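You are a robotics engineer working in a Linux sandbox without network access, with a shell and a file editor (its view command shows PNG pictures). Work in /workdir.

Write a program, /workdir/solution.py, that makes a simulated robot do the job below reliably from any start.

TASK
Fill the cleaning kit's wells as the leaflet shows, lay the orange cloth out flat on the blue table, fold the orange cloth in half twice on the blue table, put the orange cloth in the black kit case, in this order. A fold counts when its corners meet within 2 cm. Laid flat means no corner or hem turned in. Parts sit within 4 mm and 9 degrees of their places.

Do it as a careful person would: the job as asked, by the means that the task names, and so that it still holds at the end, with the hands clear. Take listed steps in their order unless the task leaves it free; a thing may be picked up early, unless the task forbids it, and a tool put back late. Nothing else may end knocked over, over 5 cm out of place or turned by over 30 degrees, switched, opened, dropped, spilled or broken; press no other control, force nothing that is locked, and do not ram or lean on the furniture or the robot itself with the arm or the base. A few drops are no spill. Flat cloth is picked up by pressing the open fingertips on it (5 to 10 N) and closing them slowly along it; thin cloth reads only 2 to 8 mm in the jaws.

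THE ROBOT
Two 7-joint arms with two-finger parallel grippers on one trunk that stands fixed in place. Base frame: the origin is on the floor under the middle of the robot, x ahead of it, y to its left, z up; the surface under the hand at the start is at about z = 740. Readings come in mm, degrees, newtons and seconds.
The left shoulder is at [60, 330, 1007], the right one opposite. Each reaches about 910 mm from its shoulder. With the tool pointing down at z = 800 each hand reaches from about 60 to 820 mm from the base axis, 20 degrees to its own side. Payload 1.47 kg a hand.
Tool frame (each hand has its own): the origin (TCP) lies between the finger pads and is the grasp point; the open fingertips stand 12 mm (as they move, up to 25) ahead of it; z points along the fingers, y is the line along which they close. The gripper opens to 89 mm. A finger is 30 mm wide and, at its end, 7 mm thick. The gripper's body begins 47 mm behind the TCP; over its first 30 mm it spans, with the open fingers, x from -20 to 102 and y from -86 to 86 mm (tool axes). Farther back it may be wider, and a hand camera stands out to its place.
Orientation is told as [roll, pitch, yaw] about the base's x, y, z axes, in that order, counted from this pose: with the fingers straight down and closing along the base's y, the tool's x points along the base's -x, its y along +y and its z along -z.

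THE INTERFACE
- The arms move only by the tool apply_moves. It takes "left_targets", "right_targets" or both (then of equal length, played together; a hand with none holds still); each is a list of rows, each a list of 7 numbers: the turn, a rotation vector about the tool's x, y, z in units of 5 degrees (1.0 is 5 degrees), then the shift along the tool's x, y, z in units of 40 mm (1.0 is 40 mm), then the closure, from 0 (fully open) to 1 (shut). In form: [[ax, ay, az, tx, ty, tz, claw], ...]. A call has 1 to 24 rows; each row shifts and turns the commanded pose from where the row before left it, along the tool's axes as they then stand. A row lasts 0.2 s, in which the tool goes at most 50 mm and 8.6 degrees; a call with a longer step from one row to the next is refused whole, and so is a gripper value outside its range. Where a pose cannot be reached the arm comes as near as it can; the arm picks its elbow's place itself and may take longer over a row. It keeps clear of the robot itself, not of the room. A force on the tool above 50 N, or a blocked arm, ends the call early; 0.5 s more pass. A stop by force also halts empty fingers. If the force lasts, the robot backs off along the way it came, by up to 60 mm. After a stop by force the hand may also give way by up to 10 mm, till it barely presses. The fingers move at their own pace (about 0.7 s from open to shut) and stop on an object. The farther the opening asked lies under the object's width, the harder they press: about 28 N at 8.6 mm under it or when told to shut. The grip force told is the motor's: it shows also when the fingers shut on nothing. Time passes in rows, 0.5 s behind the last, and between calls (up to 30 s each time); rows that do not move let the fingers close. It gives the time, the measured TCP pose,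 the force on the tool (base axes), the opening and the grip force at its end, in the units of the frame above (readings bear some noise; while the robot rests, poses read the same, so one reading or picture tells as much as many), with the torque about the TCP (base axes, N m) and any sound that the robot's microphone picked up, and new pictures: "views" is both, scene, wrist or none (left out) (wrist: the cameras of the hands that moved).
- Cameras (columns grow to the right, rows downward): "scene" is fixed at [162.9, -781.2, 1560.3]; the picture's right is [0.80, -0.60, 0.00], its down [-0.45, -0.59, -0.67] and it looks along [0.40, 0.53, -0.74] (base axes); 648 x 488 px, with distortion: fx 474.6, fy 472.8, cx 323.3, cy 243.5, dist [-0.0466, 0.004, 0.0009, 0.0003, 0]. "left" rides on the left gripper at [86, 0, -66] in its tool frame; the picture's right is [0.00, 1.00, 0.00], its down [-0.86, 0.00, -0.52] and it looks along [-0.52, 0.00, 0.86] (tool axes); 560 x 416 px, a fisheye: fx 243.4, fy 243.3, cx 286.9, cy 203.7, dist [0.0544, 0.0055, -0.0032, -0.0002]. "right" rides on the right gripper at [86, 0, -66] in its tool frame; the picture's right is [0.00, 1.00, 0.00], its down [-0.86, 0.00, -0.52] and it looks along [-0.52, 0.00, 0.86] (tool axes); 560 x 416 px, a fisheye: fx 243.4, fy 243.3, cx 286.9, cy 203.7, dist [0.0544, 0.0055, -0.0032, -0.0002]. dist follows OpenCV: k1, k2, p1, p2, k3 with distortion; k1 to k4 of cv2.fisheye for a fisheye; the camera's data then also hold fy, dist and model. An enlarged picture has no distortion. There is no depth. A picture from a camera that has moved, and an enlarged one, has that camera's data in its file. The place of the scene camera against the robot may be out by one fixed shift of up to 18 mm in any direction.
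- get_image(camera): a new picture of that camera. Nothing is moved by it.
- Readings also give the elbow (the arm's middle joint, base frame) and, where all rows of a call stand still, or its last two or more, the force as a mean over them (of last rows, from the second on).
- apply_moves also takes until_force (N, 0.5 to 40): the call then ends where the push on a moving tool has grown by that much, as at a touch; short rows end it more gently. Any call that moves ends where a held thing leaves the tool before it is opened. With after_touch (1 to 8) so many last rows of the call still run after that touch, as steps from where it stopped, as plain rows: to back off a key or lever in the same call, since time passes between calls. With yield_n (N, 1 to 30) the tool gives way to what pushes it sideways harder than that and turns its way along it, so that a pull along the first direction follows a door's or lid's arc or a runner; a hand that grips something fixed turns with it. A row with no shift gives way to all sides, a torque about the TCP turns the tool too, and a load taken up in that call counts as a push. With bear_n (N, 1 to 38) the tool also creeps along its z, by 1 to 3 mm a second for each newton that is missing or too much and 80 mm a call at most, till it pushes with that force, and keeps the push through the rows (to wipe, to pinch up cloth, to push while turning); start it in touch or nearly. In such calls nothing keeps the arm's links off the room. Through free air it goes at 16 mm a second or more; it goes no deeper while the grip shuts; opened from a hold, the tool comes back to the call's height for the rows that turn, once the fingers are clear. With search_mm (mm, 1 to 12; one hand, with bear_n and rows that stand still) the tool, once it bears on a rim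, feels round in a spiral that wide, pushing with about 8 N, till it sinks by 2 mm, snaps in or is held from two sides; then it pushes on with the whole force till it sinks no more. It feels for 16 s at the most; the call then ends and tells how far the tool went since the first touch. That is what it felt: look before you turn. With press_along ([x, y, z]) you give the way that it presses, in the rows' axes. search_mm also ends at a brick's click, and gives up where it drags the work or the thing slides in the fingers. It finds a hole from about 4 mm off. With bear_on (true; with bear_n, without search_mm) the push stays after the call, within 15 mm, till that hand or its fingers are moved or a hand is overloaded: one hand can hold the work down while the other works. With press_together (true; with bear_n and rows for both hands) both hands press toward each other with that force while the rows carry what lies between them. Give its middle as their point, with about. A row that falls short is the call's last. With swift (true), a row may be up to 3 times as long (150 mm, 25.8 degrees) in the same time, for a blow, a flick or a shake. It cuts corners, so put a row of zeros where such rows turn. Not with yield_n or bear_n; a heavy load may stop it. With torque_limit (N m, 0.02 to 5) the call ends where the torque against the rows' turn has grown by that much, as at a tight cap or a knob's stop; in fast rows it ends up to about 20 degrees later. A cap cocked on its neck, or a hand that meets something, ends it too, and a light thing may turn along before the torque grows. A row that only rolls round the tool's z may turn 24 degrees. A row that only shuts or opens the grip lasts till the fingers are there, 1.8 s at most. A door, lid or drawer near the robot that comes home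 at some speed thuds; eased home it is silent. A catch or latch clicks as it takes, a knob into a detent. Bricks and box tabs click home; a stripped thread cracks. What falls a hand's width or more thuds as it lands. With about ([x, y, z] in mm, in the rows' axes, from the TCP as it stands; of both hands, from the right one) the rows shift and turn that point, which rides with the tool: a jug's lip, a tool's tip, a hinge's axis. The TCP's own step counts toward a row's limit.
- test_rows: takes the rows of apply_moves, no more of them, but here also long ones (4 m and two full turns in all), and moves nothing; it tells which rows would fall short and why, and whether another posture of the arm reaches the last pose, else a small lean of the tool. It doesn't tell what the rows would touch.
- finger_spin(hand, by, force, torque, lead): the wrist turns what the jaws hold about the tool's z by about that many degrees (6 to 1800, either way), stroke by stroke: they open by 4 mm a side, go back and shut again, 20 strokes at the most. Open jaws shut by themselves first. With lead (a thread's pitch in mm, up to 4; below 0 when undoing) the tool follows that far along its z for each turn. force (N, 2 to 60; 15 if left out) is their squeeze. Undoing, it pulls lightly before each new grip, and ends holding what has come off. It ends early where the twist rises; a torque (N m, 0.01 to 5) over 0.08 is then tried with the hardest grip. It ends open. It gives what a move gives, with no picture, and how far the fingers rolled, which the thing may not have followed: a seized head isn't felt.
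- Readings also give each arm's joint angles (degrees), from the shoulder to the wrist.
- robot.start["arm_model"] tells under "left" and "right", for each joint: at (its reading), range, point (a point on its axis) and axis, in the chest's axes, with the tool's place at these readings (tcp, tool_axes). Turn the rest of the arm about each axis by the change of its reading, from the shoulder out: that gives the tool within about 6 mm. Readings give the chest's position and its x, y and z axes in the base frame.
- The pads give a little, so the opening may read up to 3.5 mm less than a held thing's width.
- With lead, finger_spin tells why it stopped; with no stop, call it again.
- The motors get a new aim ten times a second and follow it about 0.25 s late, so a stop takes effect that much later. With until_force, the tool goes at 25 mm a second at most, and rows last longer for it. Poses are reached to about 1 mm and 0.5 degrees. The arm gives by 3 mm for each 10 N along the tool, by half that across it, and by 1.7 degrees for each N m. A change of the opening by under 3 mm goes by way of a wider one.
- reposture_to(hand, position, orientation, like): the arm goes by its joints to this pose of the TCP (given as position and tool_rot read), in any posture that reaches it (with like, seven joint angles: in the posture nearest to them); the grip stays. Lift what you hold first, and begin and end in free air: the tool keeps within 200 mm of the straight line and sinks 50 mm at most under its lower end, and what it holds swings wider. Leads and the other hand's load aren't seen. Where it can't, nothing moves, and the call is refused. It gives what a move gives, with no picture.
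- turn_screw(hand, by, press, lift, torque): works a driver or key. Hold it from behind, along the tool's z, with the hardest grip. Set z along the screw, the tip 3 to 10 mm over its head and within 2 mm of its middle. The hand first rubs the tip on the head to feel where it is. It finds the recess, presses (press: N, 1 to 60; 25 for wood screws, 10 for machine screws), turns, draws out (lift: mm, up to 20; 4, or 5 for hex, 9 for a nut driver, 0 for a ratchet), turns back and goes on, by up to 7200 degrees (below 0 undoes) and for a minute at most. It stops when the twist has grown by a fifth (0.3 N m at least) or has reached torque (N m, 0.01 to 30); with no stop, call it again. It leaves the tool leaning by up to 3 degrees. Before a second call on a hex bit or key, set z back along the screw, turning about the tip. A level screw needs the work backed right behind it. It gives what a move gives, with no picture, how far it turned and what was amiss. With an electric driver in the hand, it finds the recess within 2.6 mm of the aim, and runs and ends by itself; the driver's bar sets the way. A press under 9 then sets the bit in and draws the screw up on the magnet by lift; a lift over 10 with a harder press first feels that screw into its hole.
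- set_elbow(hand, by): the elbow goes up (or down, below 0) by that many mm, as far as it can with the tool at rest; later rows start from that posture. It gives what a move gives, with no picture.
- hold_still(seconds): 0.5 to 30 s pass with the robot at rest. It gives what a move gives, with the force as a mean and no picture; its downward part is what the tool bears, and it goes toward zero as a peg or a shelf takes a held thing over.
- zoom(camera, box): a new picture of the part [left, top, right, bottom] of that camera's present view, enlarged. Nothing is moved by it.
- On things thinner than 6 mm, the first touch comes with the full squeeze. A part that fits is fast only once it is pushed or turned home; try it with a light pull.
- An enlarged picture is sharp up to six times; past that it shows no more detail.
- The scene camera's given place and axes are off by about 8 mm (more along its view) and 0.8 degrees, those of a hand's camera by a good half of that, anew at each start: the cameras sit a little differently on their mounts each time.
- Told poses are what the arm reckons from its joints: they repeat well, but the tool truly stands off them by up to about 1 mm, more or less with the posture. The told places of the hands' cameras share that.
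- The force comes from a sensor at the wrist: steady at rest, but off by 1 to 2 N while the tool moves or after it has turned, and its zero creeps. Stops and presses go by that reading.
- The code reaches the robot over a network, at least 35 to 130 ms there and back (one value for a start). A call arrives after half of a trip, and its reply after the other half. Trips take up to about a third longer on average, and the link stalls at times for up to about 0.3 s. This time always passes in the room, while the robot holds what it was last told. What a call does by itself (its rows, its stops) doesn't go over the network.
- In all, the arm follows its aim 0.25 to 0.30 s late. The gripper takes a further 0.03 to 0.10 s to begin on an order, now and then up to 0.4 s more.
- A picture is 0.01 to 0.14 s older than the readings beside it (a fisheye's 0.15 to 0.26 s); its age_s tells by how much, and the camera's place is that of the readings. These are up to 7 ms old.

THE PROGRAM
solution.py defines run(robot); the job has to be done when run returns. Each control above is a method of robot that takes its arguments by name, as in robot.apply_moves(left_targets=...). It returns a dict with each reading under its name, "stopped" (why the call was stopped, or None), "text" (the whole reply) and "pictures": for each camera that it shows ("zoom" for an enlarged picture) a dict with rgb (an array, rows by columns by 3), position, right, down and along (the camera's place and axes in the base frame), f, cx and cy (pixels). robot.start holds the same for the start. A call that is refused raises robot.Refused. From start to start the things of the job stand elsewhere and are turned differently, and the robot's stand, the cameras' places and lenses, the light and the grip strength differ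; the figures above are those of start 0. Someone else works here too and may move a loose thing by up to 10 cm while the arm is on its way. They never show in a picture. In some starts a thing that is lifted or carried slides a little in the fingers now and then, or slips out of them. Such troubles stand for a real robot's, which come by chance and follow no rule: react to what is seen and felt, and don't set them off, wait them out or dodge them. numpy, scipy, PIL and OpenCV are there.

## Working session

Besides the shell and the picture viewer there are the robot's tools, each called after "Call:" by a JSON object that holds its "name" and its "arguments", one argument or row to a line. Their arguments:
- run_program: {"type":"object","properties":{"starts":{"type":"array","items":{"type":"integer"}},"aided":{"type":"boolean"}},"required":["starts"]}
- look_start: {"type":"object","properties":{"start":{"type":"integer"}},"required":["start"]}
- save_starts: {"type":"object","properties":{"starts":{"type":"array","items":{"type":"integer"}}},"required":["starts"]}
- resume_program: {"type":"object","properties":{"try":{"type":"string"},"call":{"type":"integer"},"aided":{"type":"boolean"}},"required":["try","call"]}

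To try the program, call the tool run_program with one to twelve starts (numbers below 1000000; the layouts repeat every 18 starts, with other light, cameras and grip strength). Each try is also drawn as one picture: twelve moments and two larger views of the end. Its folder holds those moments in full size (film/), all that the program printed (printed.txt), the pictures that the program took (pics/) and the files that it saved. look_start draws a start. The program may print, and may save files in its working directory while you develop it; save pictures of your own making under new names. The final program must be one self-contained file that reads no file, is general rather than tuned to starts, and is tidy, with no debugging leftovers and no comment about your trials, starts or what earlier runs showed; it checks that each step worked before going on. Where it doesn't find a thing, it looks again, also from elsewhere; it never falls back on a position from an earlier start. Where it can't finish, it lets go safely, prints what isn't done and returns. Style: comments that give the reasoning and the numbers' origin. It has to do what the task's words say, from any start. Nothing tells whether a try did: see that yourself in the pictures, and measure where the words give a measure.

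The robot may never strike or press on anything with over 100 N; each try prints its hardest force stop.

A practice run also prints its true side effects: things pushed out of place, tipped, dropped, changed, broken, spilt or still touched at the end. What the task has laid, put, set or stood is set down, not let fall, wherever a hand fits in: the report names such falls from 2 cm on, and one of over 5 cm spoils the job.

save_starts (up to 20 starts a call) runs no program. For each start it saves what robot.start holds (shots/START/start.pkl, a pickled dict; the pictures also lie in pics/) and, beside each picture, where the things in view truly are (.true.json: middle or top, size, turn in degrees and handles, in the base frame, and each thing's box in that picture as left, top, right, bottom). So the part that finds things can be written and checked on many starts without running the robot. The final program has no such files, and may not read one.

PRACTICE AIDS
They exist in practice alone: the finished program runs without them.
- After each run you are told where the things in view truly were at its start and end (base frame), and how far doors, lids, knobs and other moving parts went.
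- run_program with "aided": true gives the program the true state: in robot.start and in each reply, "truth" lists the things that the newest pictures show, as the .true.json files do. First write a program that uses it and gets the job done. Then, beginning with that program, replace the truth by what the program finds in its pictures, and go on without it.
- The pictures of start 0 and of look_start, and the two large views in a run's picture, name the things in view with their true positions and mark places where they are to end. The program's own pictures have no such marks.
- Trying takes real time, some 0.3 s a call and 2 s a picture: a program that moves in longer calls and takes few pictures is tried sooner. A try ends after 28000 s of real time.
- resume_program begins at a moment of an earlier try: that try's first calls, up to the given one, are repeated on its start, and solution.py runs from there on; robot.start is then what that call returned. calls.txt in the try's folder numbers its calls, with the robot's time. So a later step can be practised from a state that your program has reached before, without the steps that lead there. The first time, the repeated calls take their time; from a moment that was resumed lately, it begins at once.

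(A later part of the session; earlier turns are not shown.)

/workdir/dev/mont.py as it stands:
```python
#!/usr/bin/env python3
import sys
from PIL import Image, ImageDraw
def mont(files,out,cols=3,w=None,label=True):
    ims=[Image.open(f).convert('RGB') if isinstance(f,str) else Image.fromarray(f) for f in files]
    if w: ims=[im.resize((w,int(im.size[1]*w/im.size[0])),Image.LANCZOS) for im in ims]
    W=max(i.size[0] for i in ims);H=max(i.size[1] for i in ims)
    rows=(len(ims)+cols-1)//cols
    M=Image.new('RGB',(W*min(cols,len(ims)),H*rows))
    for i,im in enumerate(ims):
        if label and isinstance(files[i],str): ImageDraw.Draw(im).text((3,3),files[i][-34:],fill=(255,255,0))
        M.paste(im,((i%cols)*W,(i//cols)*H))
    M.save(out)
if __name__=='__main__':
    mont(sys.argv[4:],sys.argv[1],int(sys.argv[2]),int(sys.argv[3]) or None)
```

```bash
cd /workdir; for r in 035 036 039; do dev/S $r | sed -E 's/^([0-9/]+).*(once@[^|]*\| *(<[^>]*> \| )*again)/\1 \2/' | cut -c1-330; done
```

```text
035/0 once@292: s298,148,303,151 0-1(2,-2,9) 3-2(0,2,2) | again@325: s157,148,150,148 3(-3,0,1) 0(-5,7,2) 1(-8,1,18) MAX 20 | stow@358: s141,154,148,147 0(-5,-3,5) 3(-8,-11,7) 2(-9,-14,8) MAX 18
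035/2 once@145: s301,149,298,147 0-1(-7,0,10) 3-2(6,5,-2) | again@172: s149,149,148,149 3(-6,6,0) 0(-2,-4,3) 1(-6,-1,12) MAX 14 | !!the right hand fell short of its goal ¦
035/3 once@151: s294,146,295,147 0-1(2,-5,9) 3-2(-1,0,2) | again@178: s146,147,149,145 3(-1,1,2) 0(1,-2,3) 1(0,-4,17) MAX 17 | stow@205: s134,153,142,141 0(-1,-1,6) 3(1,3,7) 2(5,2,8) MAX 10
035/4 once@329: s301,148,298,147 0-3(1,-3,-1) 1-2(8,4,-7) | again@356: s157,155,148,148 2(3,-7,2) 3(-5,8,12) 0(-8,8,14) MAX 22 | stow@383: s148,166,135,133 3(-3,-2,1) 2(-9,-18,11) 1(0,-14,18) MAX 23
035/5 once@158: s297,149,299,149 0-1(-2,0,4) 3-2(1,5,0) | again@185: s161,150,148,150 3(-4,1,1) 0(5,-18,3) 1(1,-15,8) MAX 21 | stow@218: s136,153,156,148 0(-1,-5,1) 2(5,6,5) 3(8,11,5) MAX 19
035/7 375s one@103: 0.77 | two@125: 0.99 l4,6,8,0 z1,1,2,17 | smooth@151: 0.99 l4,6,8,0 z1,1,2,17 | once@163: s296,147,302,147 0-1(7,-5,6) 3-2(5,3,0) | !!stopped in row 19 (right hand): the arm was blocked (forearm on something outside); the commanded pose is now the measured one ¦
035/8 636s one@94: 0.47 | slide@116: 0.48 | one@128: 0.68 | one@145: 0.54 | one@167: 0.68 | one@189: 0.54 | one@206: 0.66 | one@223: 0.48 | one@242: 0.58 | one@259: 0.53 | one@276: 0.62 | one@293: 0.53 | one@317: 0.69 | !!the cloth does not lie flat ¦
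035/9 once@191: s292,147,296,145 0-1(6,-5,2) 3-2(6,-2,-7) | again@218: s148,136,148,152 2(-2,-5,3) 0(1,-2,4) 1(4,-17,9) MAX 20 | stow@245: s137,151,157,139 0(5,14,4) 2(8,6,4) 3(6,8,9) MAX 15
035/10 84s <solvent bottle: it did not go into its well> | !!stopped in row 8 (right hand): the held thing left the tool; the commanded pose is now the measured one ¦
035/11 once@141: s299,147,296,146 0-1(3,0,1) 3-2(8,4,-2) | again@168: s158,149,149,146 3(-3,8,0) 0(-8,17,2) 1(-13,13,12) MAX 22 | stow@195: s144,154,166,139 0(-6,-4,2) 2(-13,-25,8) 3(-11,-17,11) MAX 29
035/13 once@142: s296,147,296,147 0-1(-1,-3,7) 3-2(0,0,2) | again@169: s148,146,150,145 3(-1,1,2) 0(-1,-3,5) 1(-3,-3,11) MAX 12 | stow@196: s141,155,153,142 0(-4,-4,3) 3(-3,-1,8) 2(-2,-5,9) MAX 10
035/17 once@350: s294,147,299,148 0-3(2,-3,-10) 1-2(1,-1,-2) | again@377: s149,145,148,147 3(0,0,2) 2(-2,3,3) 1(-2,2,4) MAX 5 | stow@404: s136,153,162,137 2(-3,-3,0) 3(-5,-10,0) 0(-4,-12,2) MAX 13
036/0 once@395: s299,149,299,148 0-1(12,-3,-1) 3-2(-3,3,12) | again@454: s152,149,148,146 1(2,-10,1) 3(1,2,1) 2(-5,4,9) MAX 18 | stow@485: s145,161,151,134 1(-5,-21,5) 0(-3,-11,6) 3(-5,-6,7) MAX 22
036/2 438s <reel cleaner: it did not go into its well> | <reel cleaner: stopped in row 5 (right hand): the held thing left the tool; the commanded pose is now the measu> | one@176: 0.52 | two@199: 1.02 l3,9,2,1 z1,1,7,11 | smooth@226: 1.02 l4,5,2,1 z1,1,7,11 | !!the cloth did not follow the hand to the edge ¦
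036/4 once@147: s297,147,300,150 0-1(0,-2,8) 3-2(1,0,1) | again@191: s152,147,149,149 3(0,2,1) 0(-3,2,3) 1(-6,-1,16) MAX 17 | stow@234: s125,157,157,143 0(-6,-3,4) 2(-9,-18,7) 3(-4,-12,12) MAX 21
036/6 774s one@92: 0.54 | <stopped in row 3 (right hand): the held thing left the tool; the commanded pose is now > | two@114: 0.96 l17,3,10,1 z1,1,6,21 | smooth@136: 0.96 l15,4,7,0 z1,1,6,17 | <the cloth did not follow the hand to the edge> | edge@154: 0.95 l13,0,14,1 z-19,1,6,17 | smooth@221: 0.95 l13,1,14,1 z-19,1,6,14 | <the
036/7 788s <swab tube: stopped in row 3 (right hand): the held thing left the tool; the commanded pose is now the measured> | one@125: 0.48 | one@143: 0.24 | one@161: 0.51 | two@178: 0.95 l23,8,11,4 z9,8,1,1 | slide@205: 0.67 | slide@218: 0.60 | two@230: 0.85 | slide@256: 0.74 | two@268: 0.97 l11,8,20,3 z6,17,1,1 | smooth@294: 0
036/8 once@152: s299,150,299,148 0-1(3,1,8) 3-2(3,2,0) | again@180: s151,154,150,148 3(-2,4,1) 0(2,-4,2) 1(-1,-3,13) MAX 14 | stow@211: s132,156,150,132 0(-2,-2,6) 3(3,4,7) 2(1,-2,8) MAX 9
036/9 320s one@92: 0.46 | two@114: 0.97 l4,7,8,2 z1,1,7,16 | smooth@140: 0.97 l5,6,6,3 z1,1,7,15 | !!the cloth did not follow the hand to the edge ¦
036/10 421s one@98: 0.45 | one@120: 0.30 | one@138: 0.72 | slide@160: 0.70 | two@172: 0.99 l1,12,6,16 z1,15,1,3 | smooth@198: 0.99 l1,12,7,8 z1,14,1,1 | !!the cloth did not follow the hand to the edge ¦
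036/11 355s <swab tube: stopped in row 2 (right hand): the held thing left the tool; the commanded pose is now the measured> | one@121: 0.76 | <stopped in row 3 (right hand): the held thing left the tool; the commanded pose is now > | two@143: 0.99 l6,5,9,0 z3,1,7,16 | smooth@170: 1.00 l5,6,7,1 z1,1,7,16 | !!the cloth did not fo
036/14 293s one@98: 0.63 | two@120: 0.99 l5,6,6,2 z1,1,7,16 | !!the cloth did not follow the hand to the edge ¦
036/15 476s <reel cleaner: it did not go into its well> | one@160: 0.54 | two@182: 0.63 | slide@208: 0.59 | two@220: 0.97 l9,1,12,5 z1,1,8,18 | smooth@241: 0.97 l9,1,12,3 z1,1,8,16 | !!the cloth did not follow the hand to the edge ¦
036/16 293s one@95: 0.67 | two@117: 0.98 l5,4,8,0 z1,1,5,18 | !!the cloth did not follow the hand to the edge ¦
039/0 once@212: s299,148,300,149 0-1(-2,-3,0) 3-2(-5,-1,-7) | again@242: s150,142,152,148 2(0,4,3) 1(9,-1,10) 0(6,-1,11) MAX 13 | stow@279: s149,152,129,139 1(-2,-1,1) 2(9,0,4) 3(9,-3,12) MAX 16 | <all done>
039/1 once@143: s298,147,302,149 0-1(10,-1,4) 3-2(9,6,0) | again@174: s150,151,154,148 2(-13,-1,0) 3(-16,6,1) 1(-2,-7,9) MAX 21 | stow@212: s143,161,159,137 0(-2,13,4) 3(19,18,7) 2(15,11,8) MAX 27 | <all done>
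039/2 165s <solvent bottle: stopped in row 16 (right hand): the held thing left the tool; the commanded pose is now the me> | <solvent bottle: it is no longer where it was seen> | <solvent bottle: it is no longer where it was seen> | <solvent bottle: it is no longer where it was seen> | <solvent bottle: it is no longer where it 
039/6 once@157: s299,147,299,149 0-1(2,2,8) 3-2(1,8,0) | again@194: s151,149,151,149 2(7,-3,1) 0(8,-7,6) 1(2,-8,17) MAX 19 | stow@238: s144,157,149,140 0(-5,-1,4) 2(-4,2,9) 3(2,6,9) MAX 11 | <all done>
039/7 once@241: s303,147,300,149 0-1(17,1,5) 3-2(-8,-6,-1) | <retake> | again@271: s149,298,145,295 1(6,-20,3) 3(290,-12,9) 2(284,-4,11) MAX 290 | slide@298: 0.50 | <retake> | slide@298: 0.49 | slide@298: 0.24 | <folding the cloth: the corners do not meet> | slide@298: 0.24 | one@354: 0.18 | one@373: 0.35 | one@390: 0.40 | one@4
039/9 once@245: s299,149,303,150 0-1(-1,-4,-1) 3-2(-4,0,-9) | again@275: s155,148,152,152 2(0,4,3) 1(2,4,8) 0(0,2,9) MAX 9 | stow@313: s138,155,135,140 1(-3,-3,0) 2(-3,-9,3) 3(2,-14,14) MAX 20 | <all done>
039/10 221s <solvent bottle: stopped in row 10 (right hand): the held thing left the tool; the commanded pose is now the me> | <reel cleaner: stopped in row 5 (right hand): the held thing left the tool; the commanded pose is now the measu> | <reel cleaner: it is no longer where it was seen> | <reel cleaner: it is no longer where
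039/11 once@175: s296,147,300,147 0-1(11,-4,3) 3-2(6,3,-2) | again@206: s146,146,150,151 3(-1,9,0) 0(2,4,1) 1(2,-2,14) MAX 18 | stow@243: s143,153,150,140 0(-2,7,4) 2(1,2,10) 3(3,10,11) MAX 15 | <all done>
039/12 275s <solvent bottle: it is no longer where it was seen> | <solvent bottle: it did not go into its well> | <solvent bottle: it is no longer where it was seen> | <solvent bottle: it is no longer where it was seen> | <solvent bottle: it is no longer where it was seen> | <solvent bottle: it is no longer where it was seen> | 
039/14 once@158: s298,150,301,147 0-1(6,0,5) 3-2(5,4,-1) | again@189: s151,151,151,148 2(-2,-5,0) 3(-6,2,0) 1(-5,-3,16) MAX 17 | stow@227: s143,154,154,144 0(-2,3,6) 2(-1,-6,8) 3(3,2,9) MAX 10 | <all done>
039/15 once@590: s301,151,300,159 0-1(26,0,-10) 3-2(21,0,6) | <retake> | again@620: s159,299,151,298 3(-8,18,10) 0(284,17,11) 1(285,-11,21) MAX 295 | <retake> | again@620: s159,302,151,296 3(-9,18,10) 0(284,17,11) 1(285,-11,21) MAX 296 | <retake> | again@620: s159,300,150,298 3(-9,17,10) 0(283,15,12) 1(284,-13,22) MAX 295 | <ret
039/16 once@211: s299,148,296,147 0-3(6,4,-10) 1-2(-8,4,-1) | again@240: s147,148,150,146 0(-5,3,1) 2(0,4,2) 1(2,-2,3) MAX 9 | stow@279: s144,158,164,135 2(-4,-1,2) 3(-8,-12,3) 0(1,-9,4) MAX 15 | <all done>
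```

```bash
cd /workdir && dev/T 042/12 184 200; for s in 1 3 9 4; do dev/W stow 042/$s; done
```

```text
SURVEY case [539.0,-239.4] 269.9 {'swab': [540,-339,791],'reel': [480,-340,796],'solv': [600,-339,821]} [1,1,1]
188 reposture r[356,-127,950][-45,0,-180] g88.8 F[2,-2,1] 
189 travel r[317,4,784][-45,0,-180] g6.9 F[2,-2,1] 
190 feel_edge {'until_force': 6} r[316,4,740][-45,0,180] g6.9 
191 feel_edge {'until_force': 3} r[344,3,740][-45,0,180] g6.9 
192 feel_edge {'until_force': 3} r[346,4,740][-45,0,180] g6.9 
PRINT giving up: the table's edge is not where it was seen
193 travel r[400,-380,1021][0,0,90] g6.9 F[-2,2,-1] 
PRINT not done: laying the cloth flat; folding the cloth; putting the cloth in the case
END
042/1 s[329,361,13]3,14,-7 -3,15,-12 -2,10,-7 | s[272,243,12]-15,4,-7 -15,-2,-18 -10,-2,-7 | s[267,242,10]-12,5,-13 -10,-1,-21 -8,-2,-9 | s[281,244,13]-14,4,-8 -14,-2,-16 -9,-3,-8 | s[280,244,12]-13,4,-8 -13,-2,-15 -8,-3,-8 | t[284,248,27]-12,2,-6 -10,-4,-4 -8,-6,-4 | t[287,246,30]-15,3,-2 -14,-1,1 -13,-5,7 | c[374,336,240]0,16,13 -1,13,17 1,5,19 | c[513,-96,253]-19,-1,15 -15,-1,21 -10,0,23 | c[373,-208,244]6,-15,17 5,-10,23 3,-11,25 | c[337,-243,237]11,-11,19 7,-5,24 6,-7,26 | c[431,-163,83]24,-1,13 21,5,17 23,5,21 | c[465,-142,39]26,3,2 24,10,7 28,10,10 | w[468,-134,23]18,-2,13 18,6,14 17,6,14 | w[471,-133,15]25,3,-3 28,11,-10 18,9,-4
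042/3 s[310,211,8]5,-3,0 1,-2,-3 6,-7,-16 | s[310,210,5]5,-3,0 1,0,-4 6,-6,-13 | t[303,225,15]11,-8,4 7,-6,2 11,-12,-2 | t[304,221,19]10,-7,6 7,-6,2 11,-9,3 | c[426,335,259]0,-13,-1 -2,-7,0 -3,-11,1 | c[523,-139,269]15,0,3 10,-2,3 15,-3,4 | c[442,-290,263]-5,16,2 -3,14,2 -3,19,3 | c[416,-320,262]-13,12,-1 -10,12,-1 -12,16,0 | c[527,-226,96]-16,11,2 -13,10,1 -16,14,2 | c[565,-197,34]-16,9,6 -14,8,5 -16,12,6 | w[564,-200,34]-14,8,7 -12,7,4 -14,13,3 | w[561,-189,10]-13,10,5 -11,10,3 -14,15,-5
042/9 s[209,267,8]2,-2,0 4,-7,-8 5,-5,-15 | s[208,266,4]2,-2,0 5,-6,-7 5,-5,-13 | s[217,267,7]2,-2,0 4,-7,-6 2,-6,-8 | s[216,267,6]2,-2,0 5,-7,-5 3,-6,-7 | t[207,287,7]13,-15,14 15,-21,12 14,-20,10 | t[207,283,18]13,-13,12 16,-16,13 14,-14,10 | c[325,395,245]-1,-21,4 -1,-25,4 -2,-20,5 | c[413,-10,262]20,5,7 26,7,8 22,4,9 | c[328,-156,255]-11,17,5 -17,27,6 -13,23,7 | c[315,-172,254]-14,15,4 -22,23,3 -18,21,5 | c[423,-77,89]-16,13,7 -26,19,8 -21,18,8 | c[458,-49,28]-14,13,11 -23,17,16 -18,16,14 | w[453,-51,35]-20,11,8 -24,23,2 -19,20,3 | w[457,-43,7]-13,17,7 -20,25,-1 -14,24,-2
042/4 s[261,233,-4]5,6,22 3,7,20 10,8,17 | s[261,233,-5]3,5,20 1,5,18 8,8,16 | s[268,233,2]6,5,16 3,5,15 9,8,11 | s[268,233,1]5,5,16 2,5,15 9,7,12 | t[272,238,20]-1,9,5 3,4,8 9,6,2 | t[274,238,30]0,5,-1 4,1,2 11,8,-6 | c[374,344,252]2,0,-5 2,-7,-5 1,-3,-16 | c[496,-97,271]-4,2,-5 6,2,-4 4,1,-16 | c[380,-221,263]1,-8,-6 -4,5,-5 -3,4,-16 | c[348,-251,258]5,-8,-4 -5,2,-5 -2,1,-17 | c[451,-161,97]5,-9,-3 -8,0,-2 -11,-6,-12 | c[487,-135,43]6,-7,-5 -7,-1,1 -13,-8,-8 | w[484,-136,39]5,-6,-3 -8,2,0 -12,-6,-10 | w[493,-125,8]-1,-13,5 -10,-1,6 -17,-14,4
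```

```bash
cd /workdir && cat dev/draw.py; f=""; for s in 1 2 3 4 7 8 9 13 15 17; do f="$f $(ls runs/042_start$s/my/*_shape.jpg | sed -n 2p)"; done; for s in 1 2 3 4 7; do f="$f $(ls runs/042_start$s/my/*_shape.jpg | sed -n 1p)"; done; python3 dev/mont.py pics/a.png 5 340 $f; python3 dev/mont.py pics/b.png 4 400 runs/042_start5/my/*_shape.jpg
```

```text
def draw_shape(s,pics,t,half=240):
    c=(s.xy.min(0)+s.xy.max(0))/2; g=Grid(c,half); im=np.ascontiguousarray(g.draw(pics[-1])[::-1,::-1])
    def px(p): return (int(round(c[1]+half-p[1])),int(round(c[0]+half-p[0])))
    for p,h in zip(s.xy[::2],s.height[::2]):
        cv2.circle(im,px(p),1,(0,255,0) if h<2.5 else (255,255,0) if h<5 else (255,0,0) if h<12 else (255,0,255),-1)
    for k in s.corners()[:5]:
        if k.quality>0.05:
            cv2.line(im,px(k.xy),px(k.xy+k.inward*38),(0,0,0),1); cv2.putText(im,'%d'%(k.quality*100),px(k.xy-k.inward*18+[-5,10]),0,0.55,(0,0,0),2)
    if t:
        for i,k in enumerate(t['own_corners']):
            cv2.circle(im,px(k),5,(255,255,255),1); cv2.putText(im,str(i),px(np.array(k[:2])+[4,-6]),0,0.5,(255,255,255),1)
    return im
```

View /workdir/pics/a.png

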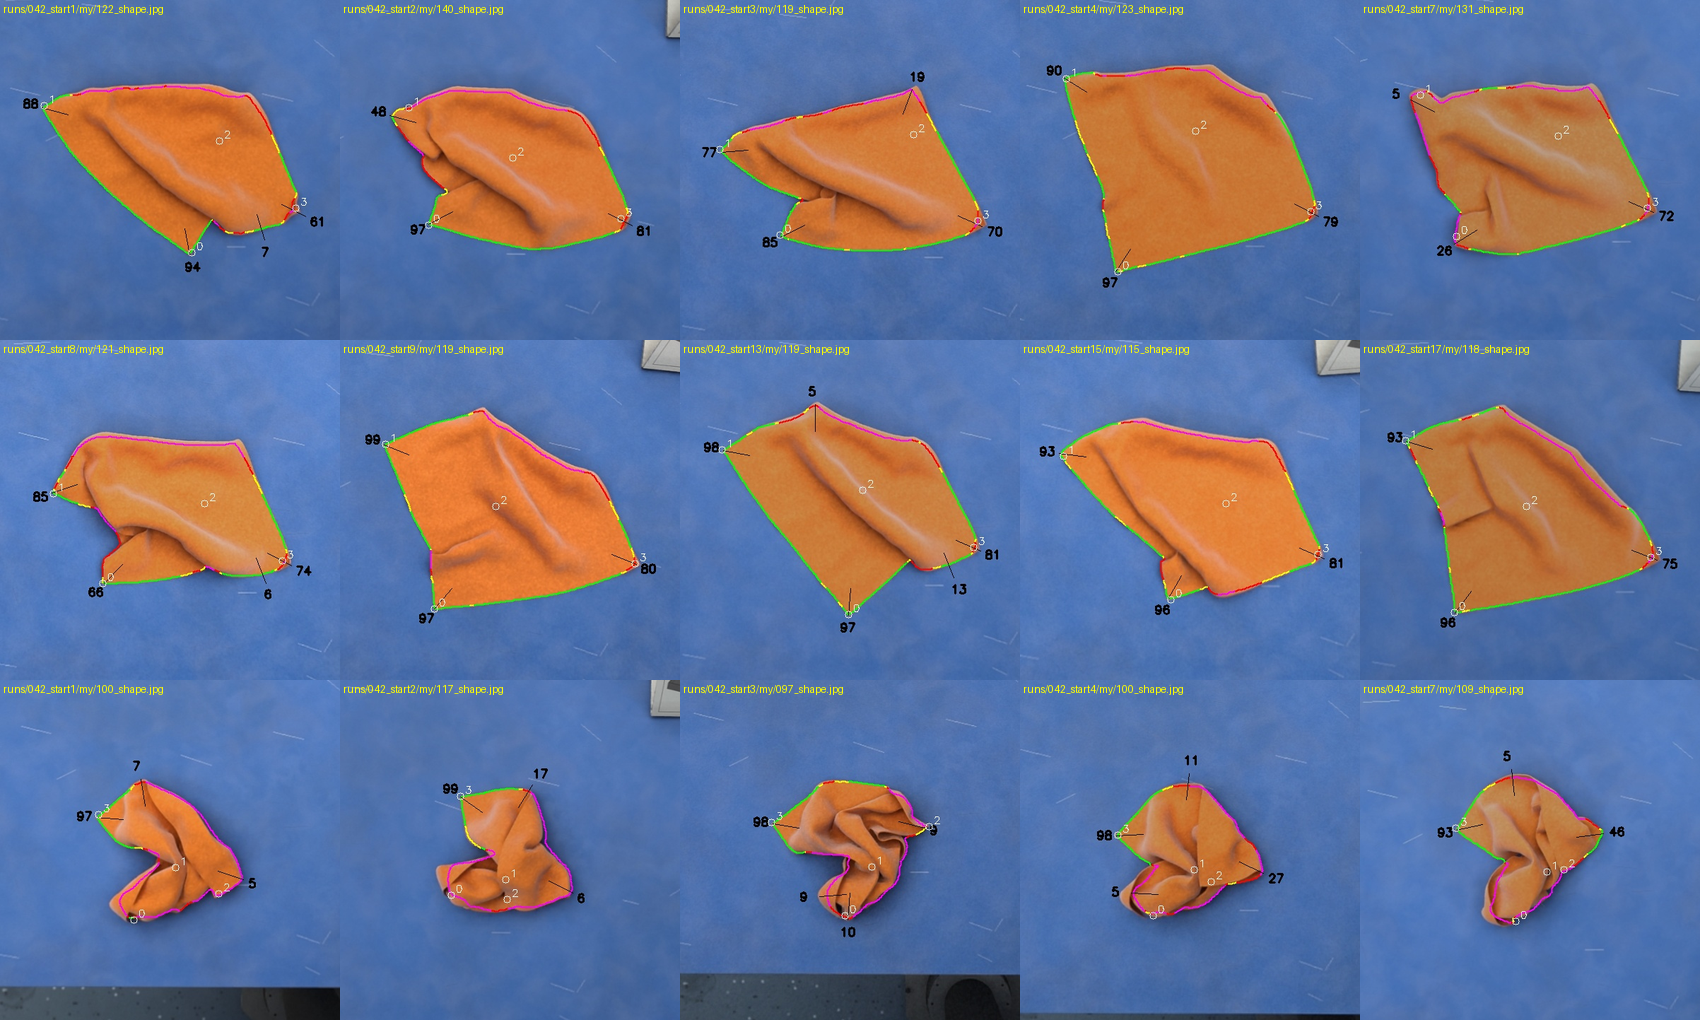

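View /workdir/pics/b.png

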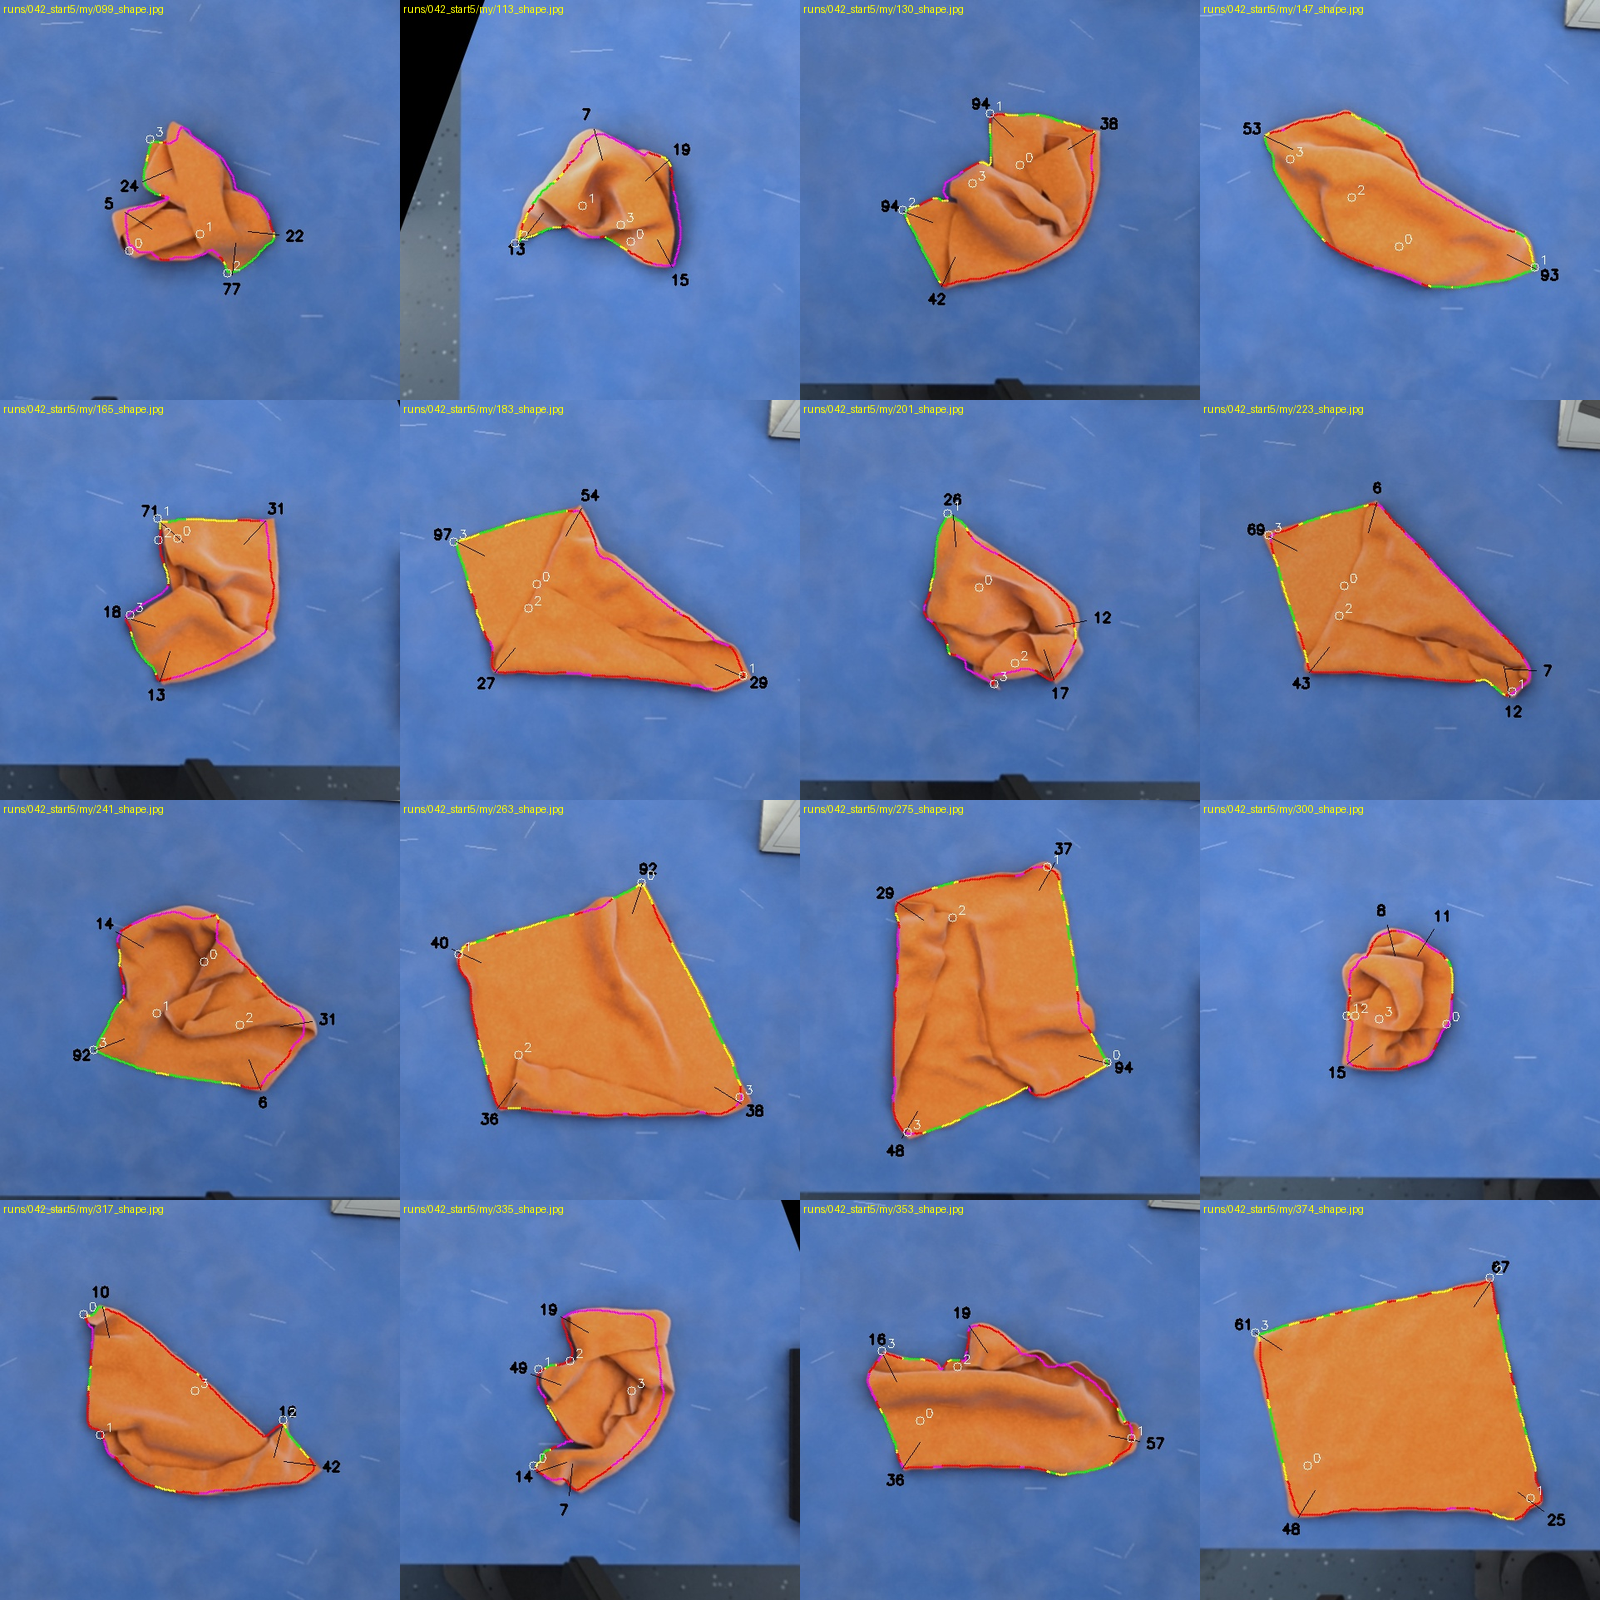

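```bash
cd /workdir
cp -r src src_042; J='s/x/x/' dev/T 042/13 347 356; dev/T 042/1 166 199 200 | grep -v "^SHAPE" | tail -12; grep -h "SURVEY" runs/039_start*/log.txt | awk '{print int($3==""?0:substr($3,2)/10+.5)*10, int($4/10-.5)*10, int($5+.5)}' | sort | uniq -c; grep -h -m1 SURVEY runs/039_start11/log.txt; grep PLACE runs/039_start11/log.txt; cat dev/ik.py
```

```text
348 travel r[420,-345,983][0,0,113] g78.1 J[83,-64,-59,131,-51,93,110,1159] ['right hand  (row 5: the arm would meet the other arm; short by 17.0 mm and 7.0 degrees)'] 
PRINT laying the cloth flat: the right hand fell short of its goal
349 grip l[360,-316,1103][19,25,-176] g88.8 J[76,29,-9,66,-14,60,74,1237] 
350 travel l[401,580,1022][0,0,-90] g88.8 J[42,-32,-64,118,-29,78,78,1269] 
351 reposture l[401,580,1022][0,0,-90] g88.8 J[-35,-11,-1,120,0,71,54,1305] 
352 grip r[420,-345,983][0,0,113] g55.2 J[83,-64,-59,131,-51,93,110,1159] 
353 travel r[400,-380,1020][0,0,90] g55.2 J[75,-62,-53,129,-45,97,126,1174] 
354 reposture r[399,-380,1020][0,0,90] g55.2 J[-9,-26,0,133,0,73,82,1293] 
181 reposture r[294,-50,950][-45,0,-180] g6.8 
182 travel l[254,396,825][45,0,180] g55.6 r[254,79,825][-45,0,180] g56.4 
183 take l[262,352,766][45,0,-180] g55.6 r[263,125,766][-45,0,-180] g56.4 ([265,98,759,279,367,742,559,378,747,553,86,750],0.97)
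184 take l[263,372,760][45,0,180] g1.6 F[0,-2,0] r[262,103,761][-45,0,-180] g2.0 F[0,3,4] ([267,97,767,281,365,753,558,376,748,551,84,750],0.98)
185 grip l[263,372,760][45,0,180] g1.6 F[0,-2,0] r[263,103,761][-45,0,-180] g2.0 F[-1,2,4] 
186 take l[263,371,760][45,0,180] g1.6 r[262,104,761][-45,0,-180] g2.0 F[-1,1,4] ([267,98,767,282,364,753,558,376,748,551,84,750],0.99)
187 carry l[394,370,1074][0,-55,-90] g1.6 F[0,-4,0] r[392,105,1073][0,-55,90] g2.0 F[0,5,0] ([392,94,1072,393,371,1054,399,380,772,394,88,778],0.07)
188 carry l[469,371,836][-40,-41,-38] g2.0 F[-1,-3,1] r[467,103,836][40,-41,38] g2.0 F[0,5,-1] ([464,93,836,459,371,819,266,377,667,284,88,672],0.7)
189 carry l[602,370,772][-45,-4,-3] g1.6 F[0,-2,0] r[602,103,771][44,-3,3] g2.0 F[0,4,-2] ([595,96,777,586,363,764,305,370,741,319,76,746],0.99)
190 withdraw l[603,358,784][-45,-4,-3] g39.6 r[602,114,782][44,-3,3] g39.6 F[0,3,-2] ([598,100,777,584,359,765,305,370,741,319,76,746],0.99)
191 withdraw l[602,399,863][-45,-4,-3] g39.6 r[601,74,862][44,-3,3] g39.6 F[0,2,-1] ([611,89,741,592,370,749,305,370,741,319,76,746],1.0)
192 travel r[402,-382,1018][0,0,90] g39.6 F[2,0,0] 
     17 390 -140 270
      1 430 -300 271
      1 430 -300 272
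      1 440 -240 1
      4 440 -240 269
      5 440 -240 270
      3 440 -250 1
      2 440 -250 2
      7 440 -290 270
      1 440 -300 271
      2 480 -250 270
      1 490 -190 269
     11 490 -190 270
     13 490 -240 270
      1 540 -230 270
     11 540 -240 270
SURVEY case [444.8, -244.8] 1.2 {'solv': [544, 54, 819], 'swab': [616, 87, 751], 'reel': [642, -83, 783]} [0, 0, 0]
PLACE [418.5 260. ]
import sys,pickle; sys.path.insert(0,'/workdir/dev')
from sol import *
S=pickle.load(open('/workdir/shots/0/start.pkl','rb')); AM=S['arm_model']; CH=np.array([0,0,1006.9])
def joints(h): return [{k:AM[h][k][i] for k in('at','range','point','axis')} for i in range(7)]
def fk(h,th,chain=False):
    R=np.eye(3); t=np.zeros(3); pts=[];axs=[]
    for j,a in zip(joints(h),th):
        p=np.array(j['point']); ax=np.array(j['axis']); pts.append(R@p+t+CH); axs.append(R@ax)
        r=Rot.from_rotvec(unit(ax)*(a-j['at']),degrees=True).as_matrix(); t=t+R@(p-r@p); R=R@r
    out=R@np.array(AM[h]['tcp'])+t+CH, R@np.array(AM[h]['tool_axes']).T
    return out+(np.array(pts),np.array(axs)) if chain else out
def ik(h,q,th,n=30):
    th=np.array(th,float); lo,hi=np.array([j['range'] for j in joints(h)]).T; G=tool_axes(q)
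    for _ in range(n):
        p,R,pts,axs=fk(h,th,True); e=np.r_[q[:3]-p,200*Rot.from_matrix(G@R.T).as_rotvec()]
        if norm(e)<0.3: break
        J=np.vstack([np.cross(axs,p-pts).T,200*axs.T]); W=np.ones(7)
        for _ in range(2):
            d=W*(J.T@np.linalg.solve((J*W)@J.T+25*np.eye(6),e)); W=np.where(((th<=lo+.01)&(d<0))|((th>=hi-.01)&(d>0)),1e-6,W)
        th=np.clip(th+np.clip(np.degrees(d),-8,8),lo,hi)
    return th,norm(e)
def trace(h,qs,show=True):
    sign=-1 if h=='left' else 1; q0=pose([500,SIDEWAYS[h]*150+150,900],180); m=mid_yaw(h,q0)
    th,_=ik(h,q0,[sign*(m-180),-10,0,120,0,70,sign*(m-180)],200); out=[]
    for q in qs:
        worst=0
        for s in np.linspace(0,1,13)[1:]: th,e=ik(h,q0+(q-q0)*s,th); worst=max(worst,e)
        q0=q; out.append(worst)
        if show: print(' ',h[0],np.round(q).astype(int).tolist(),np.round(th).astype(int).tolist(),'err %.0f'%worst,'stretch %.0f'%stretch(h,q))
    return out
if __name__=='__main__':
    print([j['range'] for j in joints('left')],[j['range'] for j in joints('right')])
    print(np.round(fk('left',S['left_joint angles'])[1],2))
    for x0,py in((230,260),(230,320),(280,230),(380,130)):
        print(x0,py)
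        for h,side in SIDEWAYS.items():
            trace(h,[by_tips(h,(x0+x,py+side*127),z,180-side*r,(0,-side*l)) for x,z,r,l in((-18,0,180,45),(122,100,90,65),(262,15,0,45))])
```

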